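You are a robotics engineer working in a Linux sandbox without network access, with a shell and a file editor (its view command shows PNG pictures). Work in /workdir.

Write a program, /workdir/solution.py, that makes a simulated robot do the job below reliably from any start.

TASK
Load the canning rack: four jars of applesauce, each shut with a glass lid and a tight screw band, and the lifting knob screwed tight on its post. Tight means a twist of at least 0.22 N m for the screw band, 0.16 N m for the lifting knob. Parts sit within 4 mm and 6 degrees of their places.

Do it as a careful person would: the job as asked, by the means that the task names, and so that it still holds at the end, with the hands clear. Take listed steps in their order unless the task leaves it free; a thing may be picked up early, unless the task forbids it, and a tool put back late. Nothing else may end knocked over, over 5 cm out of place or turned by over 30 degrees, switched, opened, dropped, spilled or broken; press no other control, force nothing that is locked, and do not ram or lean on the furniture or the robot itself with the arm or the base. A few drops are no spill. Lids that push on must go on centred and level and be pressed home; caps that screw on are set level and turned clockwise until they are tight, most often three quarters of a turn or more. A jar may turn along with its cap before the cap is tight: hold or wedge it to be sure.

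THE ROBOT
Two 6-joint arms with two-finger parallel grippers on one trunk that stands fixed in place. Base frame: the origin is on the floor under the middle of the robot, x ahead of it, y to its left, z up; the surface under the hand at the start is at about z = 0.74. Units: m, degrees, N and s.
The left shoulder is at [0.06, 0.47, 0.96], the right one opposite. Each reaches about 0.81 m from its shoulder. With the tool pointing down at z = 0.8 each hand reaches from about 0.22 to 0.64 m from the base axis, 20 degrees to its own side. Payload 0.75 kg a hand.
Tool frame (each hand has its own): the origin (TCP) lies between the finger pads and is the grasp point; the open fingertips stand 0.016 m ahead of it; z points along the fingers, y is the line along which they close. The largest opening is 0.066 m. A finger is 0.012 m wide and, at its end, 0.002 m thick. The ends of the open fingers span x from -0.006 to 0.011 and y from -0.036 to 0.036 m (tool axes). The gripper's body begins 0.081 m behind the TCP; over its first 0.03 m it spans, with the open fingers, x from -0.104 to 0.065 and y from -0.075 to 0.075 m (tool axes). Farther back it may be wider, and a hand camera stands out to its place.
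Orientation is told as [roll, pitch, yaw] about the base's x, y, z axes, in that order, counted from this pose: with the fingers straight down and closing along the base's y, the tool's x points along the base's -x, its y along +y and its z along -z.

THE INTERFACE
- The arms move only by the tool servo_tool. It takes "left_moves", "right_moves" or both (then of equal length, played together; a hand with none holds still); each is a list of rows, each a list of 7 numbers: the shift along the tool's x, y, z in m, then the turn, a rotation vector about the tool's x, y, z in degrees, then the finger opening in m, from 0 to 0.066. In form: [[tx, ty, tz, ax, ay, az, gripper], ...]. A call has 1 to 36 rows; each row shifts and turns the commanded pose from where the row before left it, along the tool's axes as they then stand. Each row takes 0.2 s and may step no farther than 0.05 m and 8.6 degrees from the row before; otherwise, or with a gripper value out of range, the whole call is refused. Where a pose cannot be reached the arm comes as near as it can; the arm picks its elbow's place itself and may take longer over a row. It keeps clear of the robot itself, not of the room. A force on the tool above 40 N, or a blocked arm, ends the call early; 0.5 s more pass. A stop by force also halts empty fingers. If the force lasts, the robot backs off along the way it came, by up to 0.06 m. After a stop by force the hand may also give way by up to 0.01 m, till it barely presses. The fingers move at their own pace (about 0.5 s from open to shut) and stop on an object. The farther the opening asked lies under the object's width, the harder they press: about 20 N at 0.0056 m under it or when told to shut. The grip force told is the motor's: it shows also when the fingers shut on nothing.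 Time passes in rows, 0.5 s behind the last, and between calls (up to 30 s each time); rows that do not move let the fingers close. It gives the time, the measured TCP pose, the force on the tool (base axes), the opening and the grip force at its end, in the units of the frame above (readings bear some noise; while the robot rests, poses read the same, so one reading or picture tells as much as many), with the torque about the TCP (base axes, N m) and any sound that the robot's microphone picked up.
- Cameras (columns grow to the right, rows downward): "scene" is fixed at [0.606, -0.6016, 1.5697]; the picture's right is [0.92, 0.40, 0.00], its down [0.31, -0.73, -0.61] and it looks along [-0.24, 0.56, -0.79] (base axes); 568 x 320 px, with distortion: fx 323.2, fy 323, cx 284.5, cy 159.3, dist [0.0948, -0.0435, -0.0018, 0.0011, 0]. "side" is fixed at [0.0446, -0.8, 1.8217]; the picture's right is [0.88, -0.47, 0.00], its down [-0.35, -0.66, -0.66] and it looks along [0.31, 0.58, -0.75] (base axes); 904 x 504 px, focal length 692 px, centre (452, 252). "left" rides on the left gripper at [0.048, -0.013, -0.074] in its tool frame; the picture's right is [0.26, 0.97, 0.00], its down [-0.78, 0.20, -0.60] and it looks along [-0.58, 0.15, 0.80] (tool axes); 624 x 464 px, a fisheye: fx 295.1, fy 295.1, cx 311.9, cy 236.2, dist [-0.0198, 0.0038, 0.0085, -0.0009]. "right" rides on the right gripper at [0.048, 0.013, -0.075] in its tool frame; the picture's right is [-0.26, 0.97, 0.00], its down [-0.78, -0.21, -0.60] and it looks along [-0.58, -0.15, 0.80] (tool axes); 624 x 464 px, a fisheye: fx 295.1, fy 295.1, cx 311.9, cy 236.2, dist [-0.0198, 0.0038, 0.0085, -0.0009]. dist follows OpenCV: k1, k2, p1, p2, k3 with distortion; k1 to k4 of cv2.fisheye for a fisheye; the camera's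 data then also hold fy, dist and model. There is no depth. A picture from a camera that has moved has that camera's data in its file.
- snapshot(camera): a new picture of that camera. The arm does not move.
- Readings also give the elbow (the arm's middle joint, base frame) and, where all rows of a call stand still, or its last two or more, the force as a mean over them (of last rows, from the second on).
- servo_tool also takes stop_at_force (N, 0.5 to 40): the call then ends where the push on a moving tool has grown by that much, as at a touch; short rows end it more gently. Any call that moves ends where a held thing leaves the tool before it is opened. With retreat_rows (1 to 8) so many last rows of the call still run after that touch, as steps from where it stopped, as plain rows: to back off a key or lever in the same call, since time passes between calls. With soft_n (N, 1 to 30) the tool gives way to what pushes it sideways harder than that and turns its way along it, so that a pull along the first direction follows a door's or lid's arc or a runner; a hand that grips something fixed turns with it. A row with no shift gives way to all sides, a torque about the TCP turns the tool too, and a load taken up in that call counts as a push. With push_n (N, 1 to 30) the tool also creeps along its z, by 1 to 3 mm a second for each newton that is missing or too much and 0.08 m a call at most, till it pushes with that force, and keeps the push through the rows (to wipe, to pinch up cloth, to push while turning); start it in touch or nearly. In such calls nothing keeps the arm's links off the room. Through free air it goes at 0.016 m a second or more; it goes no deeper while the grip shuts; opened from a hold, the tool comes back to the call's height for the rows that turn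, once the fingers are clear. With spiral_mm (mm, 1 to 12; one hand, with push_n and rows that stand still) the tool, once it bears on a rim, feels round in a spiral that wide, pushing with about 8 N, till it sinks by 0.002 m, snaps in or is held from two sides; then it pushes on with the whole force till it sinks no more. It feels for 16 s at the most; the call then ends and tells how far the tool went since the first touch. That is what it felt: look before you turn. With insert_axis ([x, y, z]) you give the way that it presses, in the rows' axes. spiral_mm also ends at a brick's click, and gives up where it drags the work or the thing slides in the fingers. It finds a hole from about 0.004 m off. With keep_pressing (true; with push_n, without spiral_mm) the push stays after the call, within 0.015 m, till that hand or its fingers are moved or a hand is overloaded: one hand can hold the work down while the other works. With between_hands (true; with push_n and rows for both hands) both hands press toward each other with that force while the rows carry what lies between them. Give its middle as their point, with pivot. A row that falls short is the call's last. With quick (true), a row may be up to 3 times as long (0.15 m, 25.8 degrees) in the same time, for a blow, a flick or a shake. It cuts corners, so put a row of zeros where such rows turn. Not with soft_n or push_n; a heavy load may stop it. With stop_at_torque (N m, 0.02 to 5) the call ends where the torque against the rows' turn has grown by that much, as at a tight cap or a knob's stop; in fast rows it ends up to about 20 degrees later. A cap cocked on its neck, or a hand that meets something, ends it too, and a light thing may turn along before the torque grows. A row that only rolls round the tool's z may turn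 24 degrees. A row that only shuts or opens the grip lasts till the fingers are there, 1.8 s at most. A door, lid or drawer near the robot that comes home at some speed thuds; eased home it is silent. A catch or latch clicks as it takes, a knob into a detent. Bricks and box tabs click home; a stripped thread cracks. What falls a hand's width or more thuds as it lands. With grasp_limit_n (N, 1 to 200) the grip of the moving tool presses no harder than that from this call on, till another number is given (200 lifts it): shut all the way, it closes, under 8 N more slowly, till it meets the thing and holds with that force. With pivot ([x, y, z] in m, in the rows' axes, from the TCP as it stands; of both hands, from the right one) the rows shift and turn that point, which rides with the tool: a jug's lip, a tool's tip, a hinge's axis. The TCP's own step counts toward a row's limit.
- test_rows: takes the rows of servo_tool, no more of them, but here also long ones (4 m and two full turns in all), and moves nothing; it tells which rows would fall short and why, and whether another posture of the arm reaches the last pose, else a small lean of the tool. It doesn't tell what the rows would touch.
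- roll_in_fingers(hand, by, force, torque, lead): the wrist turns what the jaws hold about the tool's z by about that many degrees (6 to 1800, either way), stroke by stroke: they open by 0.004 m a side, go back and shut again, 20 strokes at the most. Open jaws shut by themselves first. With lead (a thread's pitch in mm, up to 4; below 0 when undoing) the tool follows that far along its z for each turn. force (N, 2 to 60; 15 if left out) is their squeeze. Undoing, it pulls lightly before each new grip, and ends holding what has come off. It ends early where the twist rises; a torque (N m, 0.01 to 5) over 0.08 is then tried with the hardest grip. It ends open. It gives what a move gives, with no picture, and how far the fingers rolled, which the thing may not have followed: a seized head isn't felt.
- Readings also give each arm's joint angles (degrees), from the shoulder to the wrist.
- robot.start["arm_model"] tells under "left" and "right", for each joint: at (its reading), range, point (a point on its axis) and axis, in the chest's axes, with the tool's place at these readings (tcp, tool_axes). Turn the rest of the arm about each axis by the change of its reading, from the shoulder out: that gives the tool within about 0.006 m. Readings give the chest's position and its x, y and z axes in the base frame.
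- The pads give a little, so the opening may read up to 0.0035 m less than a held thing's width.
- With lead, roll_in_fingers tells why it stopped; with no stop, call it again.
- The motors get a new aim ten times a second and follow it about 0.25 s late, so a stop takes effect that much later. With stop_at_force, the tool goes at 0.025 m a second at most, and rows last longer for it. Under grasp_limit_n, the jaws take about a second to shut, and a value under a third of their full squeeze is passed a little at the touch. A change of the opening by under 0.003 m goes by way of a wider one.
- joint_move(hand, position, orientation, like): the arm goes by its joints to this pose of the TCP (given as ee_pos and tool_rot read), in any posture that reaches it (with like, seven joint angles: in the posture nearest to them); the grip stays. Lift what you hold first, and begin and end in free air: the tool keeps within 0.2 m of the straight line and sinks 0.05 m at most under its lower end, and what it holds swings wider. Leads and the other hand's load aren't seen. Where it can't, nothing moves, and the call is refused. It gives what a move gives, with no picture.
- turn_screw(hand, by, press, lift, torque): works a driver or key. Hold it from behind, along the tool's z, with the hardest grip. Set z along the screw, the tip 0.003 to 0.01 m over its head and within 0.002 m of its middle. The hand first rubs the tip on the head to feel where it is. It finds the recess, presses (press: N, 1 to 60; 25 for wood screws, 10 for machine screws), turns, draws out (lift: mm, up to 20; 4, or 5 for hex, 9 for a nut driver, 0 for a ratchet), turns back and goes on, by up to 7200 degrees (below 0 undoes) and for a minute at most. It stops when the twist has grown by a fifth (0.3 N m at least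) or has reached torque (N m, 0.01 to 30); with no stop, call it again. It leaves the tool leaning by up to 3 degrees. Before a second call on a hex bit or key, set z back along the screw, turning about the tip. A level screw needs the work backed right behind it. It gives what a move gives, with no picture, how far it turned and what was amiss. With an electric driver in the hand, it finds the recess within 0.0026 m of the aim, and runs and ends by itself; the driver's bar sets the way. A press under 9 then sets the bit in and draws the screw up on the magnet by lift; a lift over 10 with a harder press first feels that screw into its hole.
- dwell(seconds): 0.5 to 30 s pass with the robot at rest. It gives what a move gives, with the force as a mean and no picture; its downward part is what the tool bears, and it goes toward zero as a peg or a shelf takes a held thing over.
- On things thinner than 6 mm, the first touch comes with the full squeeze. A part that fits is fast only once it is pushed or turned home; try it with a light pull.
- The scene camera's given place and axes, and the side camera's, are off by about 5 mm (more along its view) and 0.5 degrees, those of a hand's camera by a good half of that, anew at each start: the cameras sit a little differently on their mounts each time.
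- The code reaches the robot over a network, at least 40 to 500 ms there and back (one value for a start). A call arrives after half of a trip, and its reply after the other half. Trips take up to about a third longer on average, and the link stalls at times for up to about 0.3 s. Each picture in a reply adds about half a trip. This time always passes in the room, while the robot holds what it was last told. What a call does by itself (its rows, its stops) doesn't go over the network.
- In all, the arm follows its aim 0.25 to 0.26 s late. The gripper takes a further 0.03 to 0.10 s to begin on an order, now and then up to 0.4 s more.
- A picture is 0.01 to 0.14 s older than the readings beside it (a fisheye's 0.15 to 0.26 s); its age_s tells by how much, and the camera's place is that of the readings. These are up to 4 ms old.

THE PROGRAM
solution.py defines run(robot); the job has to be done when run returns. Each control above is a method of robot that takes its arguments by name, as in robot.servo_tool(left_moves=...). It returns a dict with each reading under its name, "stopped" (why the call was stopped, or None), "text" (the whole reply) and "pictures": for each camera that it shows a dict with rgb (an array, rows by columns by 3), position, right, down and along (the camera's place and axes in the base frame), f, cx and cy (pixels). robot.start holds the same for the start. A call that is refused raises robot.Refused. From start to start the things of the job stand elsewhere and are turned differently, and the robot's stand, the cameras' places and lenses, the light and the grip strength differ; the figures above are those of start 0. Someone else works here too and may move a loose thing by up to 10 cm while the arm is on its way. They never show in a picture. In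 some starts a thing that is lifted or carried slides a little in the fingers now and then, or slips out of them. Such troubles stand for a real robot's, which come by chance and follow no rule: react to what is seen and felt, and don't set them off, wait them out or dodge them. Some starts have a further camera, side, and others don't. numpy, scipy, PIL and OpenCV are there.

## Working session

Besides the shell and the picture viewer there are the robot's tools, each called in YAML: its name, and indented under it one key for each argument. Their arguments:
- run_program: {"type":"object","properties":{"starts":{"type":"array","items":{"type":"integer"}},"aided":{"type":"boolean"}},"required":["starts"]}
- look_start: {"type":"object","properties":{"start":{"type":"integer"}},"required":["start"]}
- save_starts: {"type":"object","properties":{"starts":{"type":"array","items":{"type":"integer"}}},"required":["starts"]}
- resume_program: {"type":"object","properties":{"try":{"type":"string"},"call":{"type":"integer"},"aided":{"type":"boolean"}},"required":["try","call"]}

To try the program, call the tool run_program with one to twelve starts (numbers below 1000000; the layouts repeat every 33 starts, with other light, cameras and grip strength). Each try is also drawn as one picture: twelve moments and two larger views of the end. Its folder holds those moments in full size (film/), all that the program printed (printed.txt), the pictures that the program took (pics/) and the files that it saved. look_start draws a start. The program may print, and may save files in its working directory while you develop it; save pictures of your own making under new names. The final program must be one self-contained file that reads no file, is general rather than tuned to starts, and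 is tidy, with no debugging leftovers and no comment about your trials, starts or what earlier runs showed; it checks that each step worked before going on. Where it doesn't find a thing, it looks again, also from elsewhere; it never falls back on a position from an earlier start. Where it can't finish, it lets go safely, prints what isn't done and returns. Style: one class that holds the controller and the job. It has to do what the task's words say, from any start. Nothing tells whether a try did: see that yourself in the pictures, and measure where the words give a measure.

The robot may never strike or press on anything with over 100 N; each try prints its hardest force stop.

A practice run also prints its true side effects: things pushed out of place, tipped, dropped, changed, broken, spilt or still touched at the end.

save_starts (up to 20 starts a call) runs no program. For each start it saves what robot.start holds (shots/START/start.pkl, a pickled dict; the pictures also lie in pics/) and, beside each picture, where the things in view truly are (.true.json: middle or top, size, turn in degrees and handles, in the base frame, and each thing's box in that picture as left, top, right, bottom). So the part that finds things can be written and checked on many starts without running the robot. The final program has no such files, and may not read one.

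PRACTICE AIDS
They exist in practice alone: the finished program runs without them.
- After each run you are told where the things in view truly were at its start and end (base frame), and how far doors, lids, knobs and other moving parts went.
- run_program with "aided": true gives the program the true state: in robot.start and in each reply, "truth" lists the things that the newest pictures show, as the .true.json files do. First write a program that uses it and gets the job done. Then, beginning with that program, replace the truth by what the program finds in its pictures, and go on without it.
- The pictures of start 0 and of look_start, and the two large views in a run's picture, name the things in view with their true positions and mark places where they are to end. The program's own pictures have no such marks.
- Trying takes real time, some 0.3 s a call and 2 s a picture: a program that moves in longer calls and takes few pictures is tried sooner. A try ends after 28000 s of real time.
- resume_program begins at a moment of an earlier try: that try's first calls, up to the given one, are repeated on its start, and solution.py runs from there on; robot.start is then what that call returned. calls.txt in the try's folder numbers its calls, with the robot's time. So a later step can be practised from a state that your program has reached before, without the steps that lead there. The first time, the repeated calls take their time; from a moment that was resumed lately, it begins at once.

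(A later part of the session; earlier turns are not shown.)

```bash
cd /workdir; cat src/b_vision.py
```

```text
def ring(radius, z, at=(0, 0), lobes=0.0, count=64):
    angle = np.arange(count) * 2 * np.pi / count
    radius = radius + lobes * np.cos(8 * angle)
    return np.stack([at[0] + radius * np.cos(angle), at[1] + radius * np.sin(angle), np.full(count, z)], -1)


def hull(shade, sign, *rings, rim=None):
    """The outline round some rings, inside which a shade of the picture is higher (1), lower (-1) or either (0).

    A ring at the bottom of a recess is bounded, on the camera's side, by the recess's rim.
    """
    return Record(points=np.vstack(rings), shade=shade, sign=sign, closed=True, rim=rim)


def lid_outlines(z):
    return [hull("red", -1, ring(0.01894, z + 0.0067)), hull("red", 0, ring(0.0241, z + 0.0046), ring(0.0231, z + 0.0132))]


def finger_outlines(opening):
    corners = np.array([[13.86, 10.8, -10], [9.58, -1.01, 13.16], [0.18, -1.28, 12.57], [-12.8, 2.21, -25]]) / 1000
    return [Record(points=(corners + Y * opening / 2) * [1, side, 1], shade="dark", sign=-side, closed=False,
                   rim=None) for side in (1, -1)]


# How a round feature looks from above: rings (shade, from, to, weight) that find it in a picture, circles
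# (shade, radius, least, most) whose shades confirm it, and the share of its outline that has to fit.
SAUCE = Record(score=0.5,
               rings=[("orange", 0, 0.017, 0.5), ("sauce", 0, 0.017, 0.5), ("sauce", 0.022, 0.028, -0.7)],
               circles=[("orange", 0.005, 0.3, 1), ("orange", 0.013, 0.5, 1), ("sauce", 0.012, 0.2, 1)])
GASKET = Record(score=0.7,
                rings=[("red", 0.0195, 0.0235, 1.5), ("red", 0, 0.016, -1.5), ("orange", 0, 0.022, -1)],
                circles=[("red", 0.008, -0.7, 0.15), ("red", 0.0165, -0.7, 0.2), ("orange", 0.0212, 0, 0.3),
                         ("dark", 0.01, 0, 0.6)])
BRASS = Record(score=0.75,
               rings=[("orange", 0.021, 0.026, 1), ("orange", 0, 0.012, -0.6), ("orange", 0.032, 0.037, -0.4)],
               circles=[("orange", 0.0235, 0.7, 1)])
BLACK = Record(score=0.76,
               rings=[("dark", 0, 0.014, 1), ("dark", 0.022, 0.028, -1)],
               circles=[("dark", 0.005, 0.4, 1), ("dark", 0.012, 0.4, 1), ("orange", 0.019, 0, 0.3)])

FILLING = ring(0.0236, 0.004), ring(0.025, 0.01), ring(0.025, 0.0496)
BAND = np.vstack([ring(0.02774, -0.0005), ring(0.02774, 0.0176), ring(0.0267, 0.021)])
BAND_HOLE = hull("orange", -1, ring(0.0198, 0.079))
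SHUT_JAR = hull("orange", 1, *FILLING, BAND + Z * 0.06)

# The parts, with heights counted from each one's foot. A jar is "lidded" once it bears a lid, "banded" once it
# bears a band too and "shut" once that is tight. mark: the height of its round feature; shape: its outlines;
# hold: where the pads take it; depth: how far below that the fingertips may go; width: what the grip then reads.
PARTS = {
    "jar": Record(radius=0.028, height=0.068, mark=0.058, hold=0.040, depth=0.012, width=0.055, look=SAUCE,
                  shape=[hull("orange", 1, ring(0.0223, 0.0533), rim=ring(0.0223, 0.0627)),
                         hull("orange", 1, *FILLING, ring(0.0201, 0.058))]),
    "lidded": Record(radius=0.028, height=0.0755, mark=0.0692, hold=0.040, depth=0.012, width=0.055, look=GASKET,
                     shape=lid_outlines(0.0625)),
    "banded": Record(radius=0.0285, height=0.0795, mark=0.0795, hold=0.040, depth=0.012, width=0.055, look=BRASS,
                     shape=[BAND_HOLE]),
    "shut": Record(radius=0.0285, height=0.0795, mark=0.0795, hold=0.070, depth=0.011, width=0.055, look=BRASS,
                   shape=[BAND_HOLE, SHUT_JAR]),
    "lid": Record(radius=0.024, height=0.013, mark=0.0067, hold=0.010, depth=0.008, width=0.047, look=GASKET,
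                  shape=lid_outlines(0)),
    "band": Record(radius=0.0285, height=0.021, mark=0.021, hold=0.012, depth=0.009, width=0.055, look=BRASS,
                   shape=[hull("orange", 1, BAND)]),
    "knob": Record(radius=0.018, height=0.034, mark=0.03, hold=0.028, depth=0.012, width=0.034, look=BLACK,
                   shape=[hull("dark", 1, ring(0.0106, 0.0023), *(ring(0.0166, z, lobes=0.0013) for z in (0.0225, 0.0337)))]),
}
JARS = ("jar", "lidded", "banded", "shut")
LOOSE = ("jar", "lid", "band", "knob")

RACK_RADIUS, PLATE, WELL_RIM, POST_TOP = 0.104, 0.005, 0.023, 0.117
WELLS = about(Z, np.arange(4) * 90) @ [0.0467, 0.0467, 0]
HOLES = np.vstack([WELLS, *(about(Z, np.arange(4) * 90) @ [r, 0, 0] for r in (0.040, 0.075))])
RACK_SHAPE = [hull("grey", 1, ring(0.1035, 0, count=128), ring(0.1035, PLATE, count=128)),
              *(hull("grey", -1, ring(0.005, PLATE / 2, at, count=16)) for at in HOLES)]

# The map of the table top.
CELL = 0.0025
CELLS = np.stack(np.meshgrid(np.arange(0.15, 0.9, CELL), np.arange(-0.6, 0.6, CELL), [TABLE], indexing="ij"), -1)[:, :, 0]


def colours(rgb):
    """Red and blue against green, and green itself, all as logarithms."""
    log = np.log(cv2.GaussianBlur(np.asarray(rgb, np.float32), (0, 0), 0.8) + 6)
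    return log[..., 0] - log[..., 1], log[..., 2] - log[..., 1], log[..., 1]


def table_colour(rgbs):
    """The commonest greenish colour in these pictures."""
    red, blue, light = (np.ravel(layer) for layer in zip(*map(colours, rgbs)))
    green = (light > np.log(55)) & (light < np.log(245)) & (red + blue < -0.1) & (red < 0.15)
    counts, reds, blues = np.histogram2d(red[green], blue[green], bins=80, range=((-0.55, 0.25), (-0.55, 0.25)))
    i, j = np.unravel_index(cv2.GaussianBlur(counts, (0, 0), 2).argmax(), counts.shape)
    green &= np.hypot(red - reds[i] - 0.005, blue - blues[j] - 0.005) < 0.05
    return [np.median(layer[green]) for layer in (red, blue, light)]


def shades(rgb, table):
    """Maps of how each pixel differs from the table top."""
    red, blue, light = (layer - level for layer, level in zip(colours(rgb), table))
    for _ in range(2):
        bare = (np.hypot(red + blue, 0.5 * (red - blue)) < 0.1) & (light > -1.0)
        if bare.sum() > 5000:
            red, blue, light = (layer - np.median(layer[bare]) for layer in (red, blue, light))
    return dict(orange=np.clip((red - blue - 0.15) / 0.55, 0, 1), red=np.clip(red / 0.25, -1, 1),
                sauce=np.clip(0.25 - (red + blue) / 0.35, 0, 1), grey=np.clip((red + blue) / 0.25, 0, 1),
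                dark=np.clip((-light - 0.35) / 0.75, 0, 1), bare=bare.astype(np.float32),
                pale=(bare | ((light > -0.15) & (red + blue > 0) & (abs(red - blue) < 0.3))).astype(np.float32))


def project(view, points):
    """Pixels of points in a fisheye picture."""
    ray = (points - view.eye) @ view.axes
    aside = length(ray[..., :2]) + 1e-12
    angle = np.arctan2(aside, ray[..., 2])
    scale = angle * np.polyval([*view.dist[::-1], 1], angle**2) / aside
    return ray[..., :2] * scale[..., None] * view.focal + view.centre


def sample(image, pixels):
    return map_coordinates(image, [pixels[..., 1], pixels[..., 0]], order=1)


def hide(view, points):
    """Mark what lies inside the outline round these points as hidden."""
    outline = cv2.convexHull(project(view, points).round().astype(np.int32))
    cv2.fillPoly(view.clear, [outline], 0)


def hide_fingers(view, opening):
    """Mark the fingers as hidden in a view that is given in the tool frame."""
    for finger in finger_outlines(opening):
        corners = project(view, finger.points)
        outer, inner = 9 * corners[0] - 8 * corners[1], 9 * corners[3] - 8 * corners[2]
        outline = [np.vstack([outer, corners, inner, [outer[0], inner[1]]]).round().astype(np.int32)]
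        cv2.fillPoly(view.clear, outline, 0)
        cv2.polylines(view.clear, outline, True, 0, 9)


def envelope(thing, margin=0.0):
    part = PARTS[thing.kind]
    rings = [ring(part.radius + margin, z, count=16) for z in (0, part.height)]
    return placed(np.vstack(rings), thing.at, thing.axes)


def from_above(view, height, *images):
    """Images of a view, redrawn on the table's map as if all they show lay at this height."""
    coarse = project(view, CELLS[1::3, 1::3] + Z * height).astype(np.float32)
    pixels = cv2.resize(coarse, (0, 0), fx=3, fy=3)
    return [cv2.remap(image, pixels, None, cv2.INTER_LINEAR) for image in images]


def ring_mean(image, inner, outer):
    size = int(outer / CELL)
    radius = np.hypot(*np.mgrid[-size:size + 1, -size:size + 1]) * CELL
    kernel = ((radius >= inner) & (radius <= outer)).astype(np.float32)
    return cv2.filter2D(image, -1, kernel / kernel.sum(), borderType=cv2.BORDER_CONSTANT)


def on_map(image, points):
    return sample(image.astype(np.float32), (points - CELLS[0, 0])[..., 1::-1] / CELL)


def find_edges(view, outline, at, axes, reach):
    """Points along an outline, with the normal, the offset and the strength of the nearest edge."""
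    points = outline.points @ axes.T + at
    if outline.rim is not None:
        near = (outline.points * [1, 1, 0]) @ axes.T @ (view.eye - at) > 0
        points[near] = outline.rim[near] @ axes.T + at
    pixels = project(view, points)
    if outline.closed:
        order = cv2.convexHull(pixels.astype(np.float32), returnPoints=False)[:, 0]
        order = np.append(order, order[0])
        points, pixels = points[order], pixels[order]
    run = np.append(0, np.cumsum(length(np.diff(pixels, axis=0))))
    count = int(np.clip(run[-1] / 4, 10, 90))
    where = np.interp((np.arange(count) + 0.5) / count * run[-1], run, np.arange(len(run)))
    chord = np.diff(points, axis=0)[where.astype(int)]
    points = points[where.astype(int)] + chord * (where % 1)[:, None]
    pixels = project(view, points)
    normal = unit(project(view, points + 1e-4 * unit(chord)) - pixels)[:, ::-1] * [1, -1]

    steps = np.arange(-reach - 1, reach + 1.1, 0.5)
    lines = pixels[:, None] + steps[:, None] * normal[:, None]
    profile = sample(view.shades[outline.shade], lines)
    drop = (profile[:, :-4] - profile[:, 4:]) * (sample(view.clear, lines[:, 2:-2]) > 0.99)
    drop = outline.sign * drop if outline.sign else abs(drop)
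    steps = steps[2:-2]
    best = np.argmax(drop * np.exp(-0.5 * (steps / reach) ** 2), 1)
    top = drop[np.arange(count), best]
    peak = np.clip(drop - top[:, None] / 2, 0, None) * (abs(steps - steps[best, None]) <= 2.5) + 1e-9
    seen = sample(view.clear, pixels) > 0.99
    slope = np.stack([((project(view, points + 1e-5 * axis) - pixels) * normal).sum(1) for axis in (X, Y, Z)], 1)
    return points, slope * 1e5, peak @ steps / peak.sum(1), np.clip((top - 0.06) / 0.14, 0, 1) * seen, seen


def trace(views, shape, at, axes, shift, tilt, spin=1e-3, pivot=0.0, reaches=(6, 4, 3, 3)):
    """Fit a shape's pose to the edges in some views, from a guess that is off by about so much (m, degrees).

    It turns about the point at the height pivot. The score is the share of the outline in view that fits.
    """
    spread = np.append(np.broadcast_to(shift, 3), np.radians([tilt, tilt, spin]))
    change, middle, posed, foot = np.zeros(6), at + pivot * axes[:, 2], axes, at
    for reach in reaches:
        edges = [find_edges(view, outline, foot, posed, reach) for view in views for outline in shape]
        points, slope, offset, strength, seen = map(np.concatenate, zip(*edges))
        slope = np.hstack([slope, np.cross(points - middle - change[:3], slope)])
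        step = np.zeros(6)
        for tolerance in (1, 0.5, 0.3, 0.25):
            weight = strength / (1 + ((offset - slope @ step) / (tolerance * reach)) ** 2) ** 2 * 4 / reach**2
            step = np.linalg.solve(slope.T @ (slope * weight[:, None]) + np.diag(spread**-2),
                                   slope.T @ (weight * offset) - change / spread**2)
        change = change + step
        posed = turn(np.degrees(change[3:])) @ axes
        foot = middle + change[:3] - pivot * posed[:, 2]
    fitting = strength * (abs(offset - slope @ step) < 1 + 0.0005 * length(slope[:, :3]))
    return Record(at=foot, axes=posed, score=fitting.sum() / max(seen.sum(), 1), seen=seen.mean())


def trace_part(view, kind, at, axes, shift, tilt, wide=()):
    part = PARTS[kind]
    spins, spin = ((0, 15, 30), 12) if kind == "knob" else ((0,), 1e-3)
    # A lid's outer outline is lost from afar, and a jar's from straight above.
    lost = part.look is GASKET and length(view.eye - at) > 0.25 or kind == "jar" and lean_of(view.eye - at) < 12
    shape = part.shape[:1] if lost else part.shape
    fits = [trace([view], shape, at, axes @ about(Z, angle), shift, tilt, spin, part.mark, (*wide, 8, 5, 3, 3))
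            for angle in spins]
    return max(fits, key=lambda fit: fit.score)


def trace_lid(views, lid):
    """The pose of a lid, which may lie aslant on the edge of its board, from views from different sides."""
    part = PARTS["lid"]
    mark = np.append((lid.at + part.mark * lid.axes[:, 2])[:2], TABLE + 0.012)
    fits = [trace(views, part.shape, mark - part.mark * axes[:, 2], axes, 0.004, 10, pivot=part.mark,
                  reaches=(10, 6, 4, 3, 3)) for axes in (np.eye(3), *turn(ring(22, 0, count=6)))]
    return max(fits, key=lambda fit: fit.score)


def shade_round(view, shade, points):
    """The shade at those of these points that nothing in the hand hides."""
    pixels = project(view, points)
    return sample(view.shades[shade], pixels[sample(view.clear, pixels) > 0.99])


def looks_like(view, kind, fit):
    """Whether a fit is good and shows the part's own shades, and for a jar the sauce behind its near wall."""
    part = PARTS[kind]
    checks = [(shade, ring(radius, part.mark) @ fit.axes.T, *limits) for shade, radius, *limits in part.look.circles]
    if kind in JARS and lean_of(view.eye - fit.at - Z * part.mark) > 25:
        wall = 0.025 * unit((view.eye - fit.at) * [1, 1, 0])
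        checks.append(("orange", wall + np.outer(np.linspace(0.025, 0.04, 6), Z), 0.15, 1))
    for shade, points, least, most in checks:
        values = shade_round(view, shade, fit.at + points)
        if ((values >= least) & (values <= most)).sum() < 0.75 * len(values):
            return False
    return fit.score > part.look.score and fit.seen > 0.7


def detect(view, slack=0.0, kinds=("jar", "lidded", "banded", "lid", "band", "knob")):
    """The parts that stand on the table, on the lid board or in the rack; slack allows for a poor calibration."""
    found = []
    for kind in kinds:
        part = PARTS[kind]
        names = {name for name, *_ in part.look.rings}
        clear, *layers = from_above(view, part.mark + 0.003, view.clear, *(view.shades[name] for name in names))
        layers = dict(zip(names, layers))
        match = sum(weight * ring_mean(layers[name], inner, outer) for name, inner, outer, weight in part.look.rings)
        match *= (unit(view.eye - CELLS - Z * part.mark)[..., 2] > 0.5) & (ring_mean(clear, 0, 0.022) > 0.7)
        raised = 0.009 if kind in ("lid", "banded") else 0.0
        tilt = 15 if part.look is GASKET else 1 + 100 * slack
        for cell in CELLS[(match == cv2.dilate(match, np.ones((15, 15)))) & (match > 0.4)]:
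            fit = trace_part(view, kind, cell + Z * raised / 2, np.eye(3), (0.01, 0.01, 0.001 + slack + raised / 3), tilt / 3)
            mark = fit.at + fit.axes[:, 2] * part.mark
            ray, height = mark - view.eye, mark[2] - part.mark - TABLE
            excess = height - np.clip(height, 0, raised)
            if fit.score < 0.2 or abs(excess) > 0.004 + 0.03 * length(ray) + slack:
                continue
            shift = 0.005, 0.005, 0.0005 + slack + raised / 9
            fit = trace_part(view, kind, fit.at - ray * excess / ray[2], fit.axes, shift, tilt)
            around = shade_round(view, "bare", ring(0.052, TABLE, fit.at))
            if looks_like(view, kind, fit) and (kind == "banded" or around.sum() > 0.2 * len(around)):
                mark = fit.at + fit.axes[:, 2] * part.mark
                axes = leaning(fit.axes[:, 2]) if kind == "lid" else np.eye(3)
                found.append(Record(kind=kind, at=mark - axes[:, 2] * part.mark, axes=axes, range=length(ray),
                                    view=view, sightings=1, gauged=False))
    return found


def discs(circles):
    """A map of the cells within any of these circles (x, y, radius)."""
    inside = np.zeros(CELLS.shape[:2], np.uint8)
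    for x, y, radius, *_ in circles:
        row, column, size = np.round(16 * np.append((x, y) - CELLS[0, 0, :2], radius) / CELL).astype(int).tolist()
        cv2.circle(inside, (column, row), size, 1, -1, shift=4)
    return inside > 0


def find_obstacles(views, ground, explained):
    """Upright cylinders (x, y, radius, top) that hold the things on the table which are no part of the job."""
    wide = ring_mean(np.float32(ground), 0, 0.012) > 0.9
    unexplained = np.maximum.accumulate(wide) & ~explained
    table = cv2.morphologyEx(np.uint8(wide), cv2.MORPH_CLOSE, np.ones((35, 35)))
    tops = np.zeros(ground.shape, np.float32)
    floors = [cv2.erode(view.shades["pale"], np.ones((4, 4))) * view.clear for view in views]
    # A place is solid if no picture shows the table through it, though several ought to.
    for height in np.arange(0.025, 0.15, 0.015):
        looks = through = 0
        for view, floor in zip(views, floors):
            clear, pale = from_above(view, height, view.clear, floor)
            behind = view.eye + (CELLS - view.eye) / (1 - height / (view.eye[2] - TABLE))
            looks, through = looks + clear * on_map(table, behind), through + pale
        solid = ring_mean(np.float32((looks > 1.5) & (through < 0.5)), 0, 0.006) > 0.95
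        tops[solid & unexplained] = height + 0.01
    # A broad patch is taken for a sheet that leans back from its front edge.
    covered = np.uint8(unexplained & (ring_mean(np.float32(ground), 0, 0.012) < 0.6))
    sheets = cv2.morphologyEx(covered, cv2.MORPH_OPEN, np.ones((37, 37)))
    slopes = np.minimum(sheets * np.cumsum(sheets, 0) * 1.5 * CELL + sheets * 0.015, 0.22)
    solids = []
    for heights, step, radius in ((tops * (sheets == 0), 3, 0.012), (slopes, 8, 0.018)):
        cells, heights = CELLS[::step, ::step], heights[::step, ::step]
        solids += [(x, y, radius, z + top) for (x, y, z), top in zip(cells[heights > 0], heights[heights > 0])]
    return solids


def find_rack(views):
    """The rack's pose: the round patch that hides the table, turned so that its holes fit."""
    layers = np.array([from_above(view, PLATE / 2, view.clear, view.shades["bare"] * view.clear) for view in views])
    looks, bare = layers.sum(0)
    bare = (bare + 0.0005) / (looks + 0.001)
    match = ring_mean(bare, 0.108, 0.122) - 1.5 * ring_mean(bare, 0.05, 0.1)
    middle = CELLS.reshape(-1, 3)[match.argmax()]
    shifts = np.stack(np.meshgrid(*[np.arange(-4, 5) * CELL] * 2, [0]), -1).reshape(-1, 3)
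    yaws = np.arange(-45, 45, 2)
    holes = HOLES @ about(Z, yaws).swapaxes(1, 2) + middle + shifts[:, None, None]
    match = on_map(ring_mean(bare, 0, 0.004) - ring_mean(bare, 0.007, 0.011), holes).sum(2)
    shift, yaw = np.unravel_index(match.argmax(), match.shape)
    return trace(views, RACK_SHAPE, middle + shifts[shift], about(Z, yaws[yaw]), (0.005, 0.005, 0.001), 0.1, 4)


def calibrate(sightings):
    """Both arms' errors: those with which the sightings of each part agree best."""
    places, records = [], []
    for found in sorted(sightings, key=lambda found: found.range):
        view, mark = found.view, found.at + found.axes[:, 2] * PARTS[found.kind].mark
        same = [i for i, (kind, at) in enumerate(places) if kind == found.kind and length((at - mark)[:2]) < 0.04]
        if not same:
            places.append((found.kind, np.append(mark[:2], TABLE + PARTS[found.kind].mark)))
        position, axes = view.tool
        records.append((view.hand, view.q, (view.eye - position) @ axes, (mark - position) @ axes,
                        same[0] if same else len(places) - 1))
    hands, qs, eyes, features, numbers = map(np.array, zip(*records))
    kinds, places = map(np.array, zip(*places))
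    size = len(ERROR_MEAN)

    def split(values):
        errors = {hand: ERROR_MEAN + ERROR_MODES @ values[i * size:(i + 1) * size] for i, hand in enumerate(SIDE)}
        return errors, values[2 * size:].reshape(-1, 3)

    def residuals(values):
        errors, shifts = split(values)
        result = [values[:2 * size], shifts[:, 2] / np.where(kinds == "lid", 5, 0.4)]
        for hand, error in errors.items():
            own = hands == hand
            position, axes = true_pose(hand, qs[own], error)
            expected = (places + shifts / 1000)[numbers[own]] - position
            miss = np.einsum("ni,nij->nj", expected, axes @ turn([*error[9:], 0])) - features[own]
            ray = features[own] - eyes[own]
            along = unit(ray) * (miss * unit(ray)).sum(1)[:, None]
            miss = (miss - 0.85 * along) / (0.0002 + 0.002 * length(ray))[:, None]
            result.append(miss / (1 + (length(miss)[:, None] / outlier) ** 2) ** 0.35)
        return np.concatenate([np.ravel(part) for part in result])

    values = np.zeros(2 * size + places.size)
    for outlier in (20, 2):
        values = least_squares(residuals, values, max_nfev=15).x
    return split(values)[0]
```

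```bash
cd /workdir; sed -n 1,480p src/c_job.py
```

```text
# Poses are given for the left hand and mirrored for the right one. A viewpoint is x, y, z, tilt and turn outward.
PARK = np.array([0.27, 0.42, 1.0])
VIEWPOINTS = [(0.46, 0.30, 1.0, -25, -75), (0.54, 0.26, 0.94, -25, -75), (0.54, 0.30, 1.0, 20, -25),
              (0.58, 0.26, 1.0, 20, 25), (0.50, 0.26, 1.0, -25, 75), (0.46, 0.26, 0.94, -25, 0),
              (0.30, 0.18, 1.0, -25, -25), (0.34, 0.06, 1.0, 0, 25)]
# Where a thing lies in the tool frame when the camera looks at it: ahead of the fingers, or beside what they hold.
AHEAD, BESIDE = np.array([0.022, 0, 0.07]), np.array([0.041, 0, 0.082])
# Leans of the hand with which it looks again where glare hides a thing.
GLANCES = np.array([(0, 0, 0), (0, 18, 0), (20, 0, 0), (-20, 0, 0)])
# Leans of the hand from which it measures a lid's slant.
GAUGE_LEANS = np.array([(25, 0, 0), (-25, 0, 0), (0, 0, 0)])
# The stances in which a hand may hold a thing: turns from the arm's bearing, and tilts.
YAWS, TILTS = np.meshgrid(np.arange(-120, 121, 10), np.arange(0, 51, 5))
UPRIGHT_REACH = 0.56
WRIST_RANGE = 160
# The left hand holds a hanging jar this far above its foot, and waits for it this far back.
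SIDE_HOLD, STANDOFF = 0.028, 0.09
MAX_FAILURES = 14
# Twists (N m) read at the wrist, friction included: enough where the fingers can give no more, and plenty.
TWISTS = {"shut": (0.28, 0.38), "knob": (0.22, 0.30)}
# Where a part is tried in turn when it does not sink into its place.
SEARCH = np.array([(0, 0, 0), (0, 0, 0), (-2, 0, 0), (0, -2, 0), (2, 0, 0), (0, 2, 0)]) / 1000


def grip_pose(kind, at, axes, yaw, tilt):
    """The tool pose that holds a part in this stance."""
    part = PARTS[kind]
    tool = axes @ pointing(yaw, tilt)
    sin, cos = np.sin(np.radians(tilt)), np.cos(np.radians(tilt))
    lead = 0.007 * sin if kind in ("shut", "knob") else 0.004 + 0.003 * sin
    point = np.stack([lead, 0 * lead, 0.016 - (part.depth - (0.011 - lead) * sin) / cos], -1)
    return at + part.hold * axes[:, 2] - (tool @ point[..., None])[..., 0], tool


def jaws_for(kind):
    return min(OPEN, PARTS[kind].width + 0.018)


def top_of(thing):
    return thing.at + Z * PARTS[thing.kind].height


def seat(base, offset, sink, slack, cost=0.0):
    """A place for a part's foot, which goes with its base. The part sinks into it, but for some slack."""
    return Record(base=base, offset=offset, sink=sink, slack=slack, cost=cost)


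def on_table(at, cost=0.0):
    return seat(Record(kind="table", at=at, axes=np.eye(3)), np.zeros(3), 0.005, 0.005, cost)


def place_of(goal):
    return goal.base.at + goal.base.axes @ goal.offset


def distance_to_line(points, start, end):
    share = np.clip((points - start) @ (end - start) / ((end - start) @ (end - start) + 1e-12), 0, 1)
    return length((points - start - share[..., None] * (end - start))[..., :2])


class CanningJob:
    """The controller and the job. A step that cannot go on raises RuntimeError."""

    def __init__(self, robot):
        self.robot, self.reading = robot, robot.start
        self.arms = {hand: Record(error=ERROR_MEAN, opening=OPEN, held=None, parked=False) for hand in SIDE}
        for hand, arm in self.arms.items():
            picture = robot.start["pictures"][hand]
            position, axes = forward(hand, self.joints(hand))
            arm.camera = Record(eye=(picture["position"] - position) @ axes, dist=np.array(picture["dist"]),
                                axes=axes.T @ np.transpose([picture[name] for name in ("right", "down", "along")]),
                                focal=np.array([picture["f"], picture["fy"]]),
                                centre=np.array([picture["cx"], picture["cy"]]))
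            self.resync(hand)
        self.things, self.obstacles, self.rack, self.hoist = [], [], None, None
        self.ground = np.zeros(CELLS.shape[:2], bool)
        self.calibrated = self.rack_found = self.knob_on = self.knob_tight = False
        self.chance = np.random.default_rng(0)

    # Moving an arm

    def joints(self, hand):
        axes = Rotation.from_euler("xyz", self.reading[hand + "_tool_rot"], degrees=True).as_matrix() @ DOWN
        bend = 1 if self.reading[hand + "_joint angles"][5] > 0 else -1
        return inverse(hand, np.array(self.reading[hand + "_ee_pos"]), axes, bend)

    def pose(self, hand):
        return true_pose(hand, self.joints(hand), self.arms[hand].error)

    def upright(self, hand):
        """The tool's axes, set to point straight down."""
        axes = self.pose(hand)[1]
        return leaning(-axes[:, 2]).T @ axes

    def posture(self, hand, position, axes, bend=None):
        """The joint readings at which the tool truly has this pose."""
        error = self.arms[hand].error
        q = inverse(hand, position - error[6:9] / 1000, axes, bend or np.sign(self.joints(hand)[4]))
        return q - joint_error(q, error)

    def resync(self, hand, q=None):
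        """Take the command to lie in the middle of the friction band round a posture."""
        arm = self.arms[hand]
        arm.bias, arm.play = np.zeros(6), np.zeros(6)
        arm.command = self.command_for(hand, self.joints(hand) if q is None else q, 0)

    def command_for(self, hand, q, play):
        middle, half = friction_band(q)
        position, axes = forward(hand, q - middle + play * half)
        bias = self.arms[hand].bias
        return position - bias[:3], turn(-bias[3:]) @ axes

    def rows_to(self, hand, position, axes):
        arm = self.arms[hand]
        (start, posed), arm.command = arm.command, (position, axes)
        twist = turn_of(posed.T @ axes)
        count = int(max(length(position - start) / 0.049, length(twist) / 8.5)) + 1
        return [[*(position - start) / count @ posed @ turn(twist * i / count), *twist / count, arm.opening]
                for i in range(count)]

    def send(self, hand, rows, **limits):
        """Play rows; tells whether a rising twist has ended them."""
        for first in range(0, len(rows), 36):
            moves = {hand + "_moves": np.array(rows[first:first + 36], float).tolist()}
            self.reading = self.robot.servo_tool(**moves, **limits)
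            stopped = self.reading["stopped"] or "out of reach" in self.reading["text"] and "a pose is out of reach"
            if stopped:
                self.resync(hand)
                if "torque" in stopped and "stop_at_torque" in limits:
                    return True
                raise RuntimeError(stopped)
        return False

    def follow(self, hand, postures, learn=0.0):
        """Lead the joints through their friction along some postures, and learn a share of the final miss."""
        arm, last, rows = self.arms[hand], self.joints(hand), []
        arm.parked = False
        for q in postures:
            arm.play = np.clip(arm.play + (q - last) / 0.06, -1, 1)
            if not rows:
                rows += self.rows_to(hand, *self.command_for(hand, last, arm.play))
            rows, last = rows + self.rows_to(hand, *self.command_for(hand, q, arm.play)), q
        rows += [[0] * 6 + [arm.opening]] * 2 + self.rows_to(hand, *self.command_for(hand, last, 0))
        self.send(hand, rows)
        (position, axes), (goal, posed) = forward(hand, self.joints(hand)), forward(hand, last)
        limit = np.repeat([0.02, 3.5], 3)
        arm.bias = np.clip(arm.bias + learn * np.append(position - goal, turn_of(axes @ posed.T)), -limit, limit)

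    def move(self, hand, position, axes, step=0.02):
        """Go in a straight line, and ease into its end."""
        start, posed = self.pose(hand)
        twist = turn_of(posed.T @ axes)
        count = int(max(length(position - start) / step, length(twist) / 6)) + 1
        shares = np.append(np.arange(1, count), [count - 0.4, count - 0.12, count])[:, None] / count
        self.follow(hand, self.posture(hand, start + shares * (position - start), posed @ turn(shares * twist)))

    def settle(self, hand, position, axes, tolerance, back=0.012 * Z):
        """Come to a pose from the same side, again and again, until the hand rests close enough to it."""
        q = self.posture(hand, position, axes)
        away = self.posture(hand, position + back, axes) - q
        away = np.where(away < -0.05, -1, 1) * np.maximum(abs(away), [0.5, 0.8, 0.8, 1, 1, 1])
        for learn in (0.9, 0.7, 0.6, 0.5, 0.5, 0.5):
            self.follow(hand, q + np.outer([1, 1, 0.7, 0.4, 0.15, 0], away), learn)
            miss = self.pose(hand)[0] - position
            if length(np.cross(miss, unit(back))) < tolerance and length(miss) < 0.003:
                return

    def lower(self, hand, position, axes):
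        """Go down to a pose, with a light push if the hand sticks; tells how far above it the hand rests."""
        self.move(hand, position, axes, 0.003)
        short = self.pose(hand)[0][2] - position[2]
        if short > 0.0015:
            self.move(hand, position - Z * min(short, 0.004), axes, 0.003)
        return self.pose(hand)[0][2] - position[2]

    def roll(self, hand, angle, step=24, **limits):
        """Turn the wrist, clockwise from above; tells whether a rising twist has stopped it."""
        arm, count = self.arms[hand], int(abs(angle) / step) + 1
        arm.command = arm.command[0], arm.command[1] @ about(Z, angle)
        return self.send(hand, [[0, 0, 0, 0, 0, angle / count, arm.opening]] * count, **limits)

    def set_jaws(self, hand, opening, force=200):
        self.arms[hand].opening = opening
        self.send(hand, [[0] * 6 + [opening]] * 2, grasp_limit_n=force)

    def width(self, hand):
        return self.reading[hand + "_grip_width"]

    def holds(self, hand, kind, slack=0.003):
        return self.arms[hand].opening == 0 and abs(self.width(hand) - PARTS[kind].width) < slack

    def grip(self, hand, kind, slack=0.003):
        self.set_jaws(hand, 0, 20 if kind == "lid" else 200)
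        if not self.holds(hand, kind, slack):
            raise RuntimeError(f"the {hand} hand has missed the {kind}")

    def swing(self, hand, position, axes, bend):
        """Go by the joints, in free air; only so can the wrist bend the other way."""
        q = self.posture(hand, position, axes, bend)
        self.resync(hand, q)
        position, axes = self.arms[hand].command
        self.reading = self.robot.joint_move(
            hand=hand, position=position.tolist(), like=[-SIDE[hand] * q[0], q[1], 0, q[2], 0, q[4], 0],
            orientation=Rotation.from_matrix(axes @ DOWN).as_euler("xyz", degrees=True).tolist())
        if self.reading["stopped"]:
            self.resync(hand)
            raise RuntimeError(self.reading["stopped"])

    # Keeping clear

    def gap(self, points, without=()):
        """How far each set of points stays from the platform and from the things on the table."""
        solids = [(*thing.at[:2], PARTS[thing.kind].radius, envelope(thing)[:, 2].max())
                  for thing in self.things if not any(thing is other for other in without)]
        if self.rack and not any(self.rack is other for other in without):
            solids += [(*self.rack.at[:2], RACK_RADIUS, TABLE + WELL_RIM), (*self.rack.at[:2], 0.012, TABLE + POST_TOP)]
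        solids = np.reshape(solids + self.obstacles, (-1, 4))
        low, high = points.reshape(-1, 3).min(0), points.reshape(-1, 3).max(0)
        away = length(np.clip(solids[:, :2], low[:2], high[:2]) - solids[:, :2]) - solids[:, 2]
        gaps = np.minimum(np.maximum(points[..., 0] - PLATFORM[0], points[..., 2] - PLATFORM[1]).min(-1), 0.05)
        for x, y, radius, top in solids[np.maximum(away, low[2] - solids[:, 3]) < 0.05]:
            beside = np.sqrt((points[..., 0] - x) ** 2 + (points[..., 1] - y) ** 2) - radius
            gaps = np.minimum(gaps, np.maximum(beside, points[..., 2] - top).min(-1))
        return gaps

    def is_clear(self, hand, position, axes):
        """Whether the hand and its load are well clear of everything in all these poses."""
        arm = self.arms[hand]
        points = hand_points(arm.opening or self.width(hand))
        points = placed(np.vstack([points, envelope(arm.held)]) if arm.held else points, position, axes)
        return points[..., 2].min() > TABLE + 0.022 and self.gap(points).min() > (0.013 if arm.held else 0.018)

    def route(self, hand, position, axes):
        """Postures that go up, across and down, as low as is clear; a jar rather goes round things than over."""
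        arm, ends = self.arms[hand], (self.pose(hand), (position, axes))

        def raised(end, height):
            point = np.append(end[0][:2], max(height, end[0][2]))
            return self.posture(hand, point, within_reach(hand, point, end[1]))

        low = min(end[0][2] for end in ends)
        if not arm.held and length((position - ends[0][0])[:2]) > 0.1:
            low = max(low, TABLE + POST_TOP + 0.035)
        aside = unit(np.cross(Z, position - ends[0][0]))
        bulges = (0, 0.04, -0.04, 0.08, -0.08) if arm.held and arm.held.kind in JARS else (0,)
        for level, bulge in product(np.arange(low, max(low + 0.01, 1.05), 0.012), bulges):
            first, last = (raised(end, level) for end in ends)
            middle, posed = true_pose(hand, (first + last) / 2, arm.error)
            via = middle + bulge * aside
            if bulge and on_map(ring_mean(np.float32(self.ground), 0, 0.05), via[None]) < 0.6:
                continue
            sweep = length(position - ends[0][0]) / (0.028 if arm.held else 0.04), abs(last - first).max() / 7
            share = np.linspace(0, 1, int(max(sweep) + 30 * abs(bulge)) + 3)[:, None]
            curve = self.posture(hand, via, within_reach(hand, via, posed)) - (first + last) / 2
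            across = first + share * (last - first) + 4 * share * (1 - share) * curve
            if self.is_clear(hand, *true_pose(hand, across, arm.error)):
                break
        up, down = ([raised(end, height) for height in np.arange(end[0][2], level, 0.02)] for end in ends)
        return [*up[1:], *across, *down[::-1]]

    def travel(self, hand, position, axes):
        self.follow(hand, self.route(hand, position, axes))

    def park(self, hand):
        if not self.arms[hand].parked:
            position = PARK * [1, SIDE[hand], 1]
            axes = pointing(bearing(hand, position))
            if self.joints(hand)[4] > 0:
                self.travel(hand, position, axes)
            self.swing(hand, position, axes, 1)
            self.arms[hand].parked = True

    def use(self, hand):
        """Make room for one hand by parking the other."""
        self.park("left" if hand == "right" else "right")

    # Seeing

    def snapshot(self, hand):
        rgb = self.robot.snapshot(camera=hand)["pictures"][hand]["rgb"]
        return Record(hand=hand, rgb=rgb, q=self.joints(hand), opening=self.width(hand))

    def close_view(self, shot):
        """A picture as a view in the tool frame."""
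        arm = self.arms[shot.hand]
        view = Record(**vars(shot), **vars(arm.camera), shades=shades(shot.rgb, arm.table))
        rows, columns = np.indices(shot.rgb.shape[:2])
        view.clear = np.float32(np.hypot(columns - view.centre[0], rows - view.centre[1]) < 1.03 * view.focal[0])
        view.clear[:3] = view.clear[-3:] = view.clear[:, :3] = view.clear[:, -3:] = 0
        return view

    def view_of(self, shot):
        """A picture as a view in the base frame, less the fingers and what they hold, which is measured anew."""
        arm, view = self.arms[shot.hand], self.close_view(shot)
        hide_fingers(view, shot.opening)
        if arm.held:
            fit = trace_part(view, arm.held.kind, arm.held.at, arm.held.axes, (0.003, 0.0007, 0.003), 4, (16, 10))
            arm.held.seen = fit.score > 0.5
            if arm.held.seen:
                arm.held.at, arm.held.axes = fit.at, fit.axes
            hide(view, envelope(arm.held, 0.002))
        position, axes = true_pose(shot.hand, shot.q, arm.error)
        axes = axes @ turn([*arm.error[9:], 0])
        view.tool, view.eye, view.axes = (position, axes), position + axes @ view.eye, axes @ view.axes
        return view

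    def less_jars(self, view):
        """A view in which the jars and the knob count as hidden too."""
        view = Record(**{**vars(view), "clear": view.clear.copy()})
        for thing in self.known(*JARS, "knob"):
            if (envelope(thing) - view.eye).dot(view.axes[:, 2]).min() > 0:
                hide(view, envelope(thing, 0.002))
        return view

    def note(self, view):
        """Bring the table's map and the list of things up to date."""
        bare = cv2.erode(view.shades["bare"], np.ones((3, 3))) * view.clear
        self.ground |= from_above(view, 0, bare)[0] > 0.9
        for thing in self.things:
            part = PARTS[thing.kind]
            shown = shade_round(view, "bare", placed(ring(0.83 * part.radius, part.mark), thing.at, thing.axes))
            if shown.sum() > 60 and length(thing.at - view.eye) < 0.4:
                self.forget(thing)
        if length(self.rack.at - view.eye) < 0.5:
            self.rack_found &= shade_round(self.less_jars(view), "bare", ring(0.092, PLATE) + self.rack.at).sum() < 14
        for found in detect(view):
            same = [thing for thing in self.things if length((thing.at - found.at)[:2]) < 0.025
                    and (thing.kind == found.kind or {thing.kind, found.kind} <= set(JARS))]
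            if same:
                self.update(same[0], found, view)
            elif self.is_new(found, view):
                self.things.append(found)

    def update(self, thing, found, view):
        """Take in another sighting of a thing. What a jar bears is only believed from close above."""
        moved = length((thing.at - found.at)[:2]) > 0.01
        if (thing.kind, found.kind) == ("shut", "banded"):
            found.kind = "shut"
        if found.kind != thing.kind and (found.range > 0.3 or lean_of(view.eye - top_of(found)) > 35):
            return
        if thing.gauged and not moved:
            found.at = trace_part(view, "lid", thing.at, thing.axes, (0.003, 0.003, 0.0002), 0.2).at
            found.axes, found.gauged = thing.axes, True
        found.sightings += thing.sightings
        if found.range < max(0.22, thing.range) or moved:
            vars(thing).update(vars(found))
        thing.sightings, thing.view = found.sightings, view

    def forget(self, thing):
        self.things = [other for other in self.things if other is not thing]

    def knows(self, thing):
        return any(thing is other for other in self.things)

    def known(self, *kinds):
        """The things of these kinds that have been seen more than once, or from close by."""
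        return [thing for thing in self.things if thing.kind in kinds and (thing.sightings > 1 or thing.range < 0.22)]

    def is_new(self, found, view):
        """Whether a sighting that fits no known thing is believed.

        Nothing is seen through a jar, and only its sauce, seen from the side, tells a capped jar from a loose cap.
        """
        sight = top_of(found) - view.eye
        passes = [view.eye + sight * (TABLE + z - view.eye[2]) / sight[2] for z in (0.05, 0.075)]
        return (all(distance_to_line(jar.at, *passes) > 0.025 for jar in self.known(*JARS))
                and (found.kind in LOOSE or lean_of(-sight) > 28))

    def look(self, hand):
        view = self.view_of(self.snapshot(hand))
        self.note(view)
        return view

    def look_at(self, hand, point, axes, offset):
        """Look with the point at this place in the tool frame, or from as much higher as is clear."""
        for extra in range(0, 60, 3):
            posed = tipped(hand, point, axes, extra)
            position = point - posed @ offset
            while not self.is_clear(hand, position, posed):
                position = position + Z * 0.006
            if inverse(hand, position, posed)[2] > 30:
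                break
        self.travel(hand, position, posed)
        return self.look(hand)

    def inspect(self, hand, thing, axes, offset):
        """Measure a thing from close by. If it is not seen from other sides either, it is forgotten."""
        kind = thing.kind
        for lean in GLANCES:
            view = self.look_at(hand, top_of(thing), axes @ turn(lean), offset + Z * 0.0015 * length(lean))
            if not self.knows(thing):
                break
            if thing.view is view and thing.kind != kind:
                raise RuntimeError(f"the {kind} has turned out to be a {thing.kind} one")
            if thing.view is view:
                return
        self.forget(thing)
        raise RuntimeError(f"the {kind} is not where it was")

    def gauge(self, hand, lid):
        """Measure how high and how level a lid lies."""
        self.use(hand)
        self.set_jaws(hand, OPEN)
        axes = pointing(bearing(hand, lid.at))
        views = [self.look_at(hand, top_of(lid), axes @ turn(lean), AHEAD) for lean in GAUGE_LEANS]
        fit = trace_lid(views, lid)
        if not self.knows(lid) or fit.score < 0.45:
            self.forget(lid)
            raise RuntimeError("the lid is not where it was")
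        lid.at, lid.axes, lid.gauged = fit.at, leaning(fit.axes[:, 2]), True
        if lean_of(lid.axes[:, 2]) < 4:
            lid.axes = np.eye(3)

    def trace_rack(self, view):
        """Measure the rack, if a view shows enough of it; tells whether it has stayed near its place."""
        fit = trace([self.less_jars(view)], RACK_SHAPE, self.rack.at, self.rack.axes, (0.004, 0.004, 0.0007), 0.1, 4,
                    reaches=(14, 9, 5, 3, 3))
        if fit.score > 0.47 and fit.seen > 0.2:
            self.shift_rack(fit.at, fit.axes)
        elif fit.score < 0.3 and fit.seen > 0.4:
            self.rack_found = False
        return self.rack_found

    def shift_rack(self, at, axes):
        """Give the rack a new pose, and with it all that it bears."""
        at, axes = np.append(at[:2], TABLE), about(Z, np.degrees(np.arctan2(axes[1, 0], axes[0, 0])))
        for thing in filter(self.in_rack, self.things):
            thing.at = at + axes @ self.rack.axes.T @ (thing.at - self.rack.at)
        self.rack.at, self.rack.axes, self.rack_found = at, axes, True

    def inspect_rack(self, hand):
        self.use(hand)
        axes = pointing(bearing(hand, self.rack.at))
        if not self.trace_rack(self.look_at(hand, self.rack.at, axes, np.array([0, 0, 0.16]))):
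            raise RuntimeError("the rack is not where it was")

    def survey(self):
        """Look over the whole table with both hands, each time from slightly different places."""
        shots = []
        for hand in sorted(SIDE, key=lambda hand: SIDE[hand] * self.pose(hand)[0][1]):
            self.use(hand)
            for *position, tilt, outward in VIEWPOINTS:
                position = np.multiply(position, [1, SIDE[hand], 1])
                position[:2] += self.calibrated * self.chance.uniform(-0.03, 0.03, 2)
                self.travel(hand, position, pointing(bearing(hand, position) + SIDE[hand] * outward, tilt))
                shots.append(self.snapshot(hand))
        if not self.calibrated:
            self.learn_arms(shots)
        views = [self.view_of(shot) for shot in shots]
        fit = find_rack(views)
        if fit.score < 0.45:
            raise RuntimeError("the rack is not found")
        self.rack = self.rack or Record(kind="rack", at=fit.at, axes=fit.axes)
        quarters = round(turn_of(fit.axes.T @ self.rack.axes)[2] / 90)
        self.shift_rack(fit.at, fit.axes @ about(Z, 90 * quarters))
        for view in views:
            self.note(view)
        self.things = [thing for thing in self.things if self.in_rack(thing) or any(thing.view is view for view in views)]
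        self.rack_found = True
        for view, thing in product(views, self.things):
            hide(view, envelope(thing, 0.004))
        self.obstacles = find_obstacles(views, self.ground, self.footprints(0.02))

    def learn_arms(self, shots):
        """Learn from the first pictures how each camera sees the table, where it sits, and its arm's errors."""
        for hand, arm in self.arms.items():
            own = [shot for shot in shots if shot.hand == hand]
            arm.table = table_colour([shot.rgb for shot in own])
            fits = [trace([self.close_view(shot)], finger_outlines(shot.opening), np.zeros(3), np.eye(3),
                          (0.01, 0.01, 0.006), 0.005, reaches=(16, 10, 6, 4, 3, 3)) for shot in own]
            arm.camera.eye = arm.camera.eye - np.median([fit.at for fit in fits], 0)
        for slack in (0.02, 0.008):
            sightings = [found for shot in shots for found in detect(self.view_of(shot), slack, LOOSE)]
            if len(sightings) < 10:
                raise RuntimeError("too little is seen on the table")
            for hand, error in calibrate(sightings).items():
                self.arms[hand].error = error
        self.calibrated = True
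```

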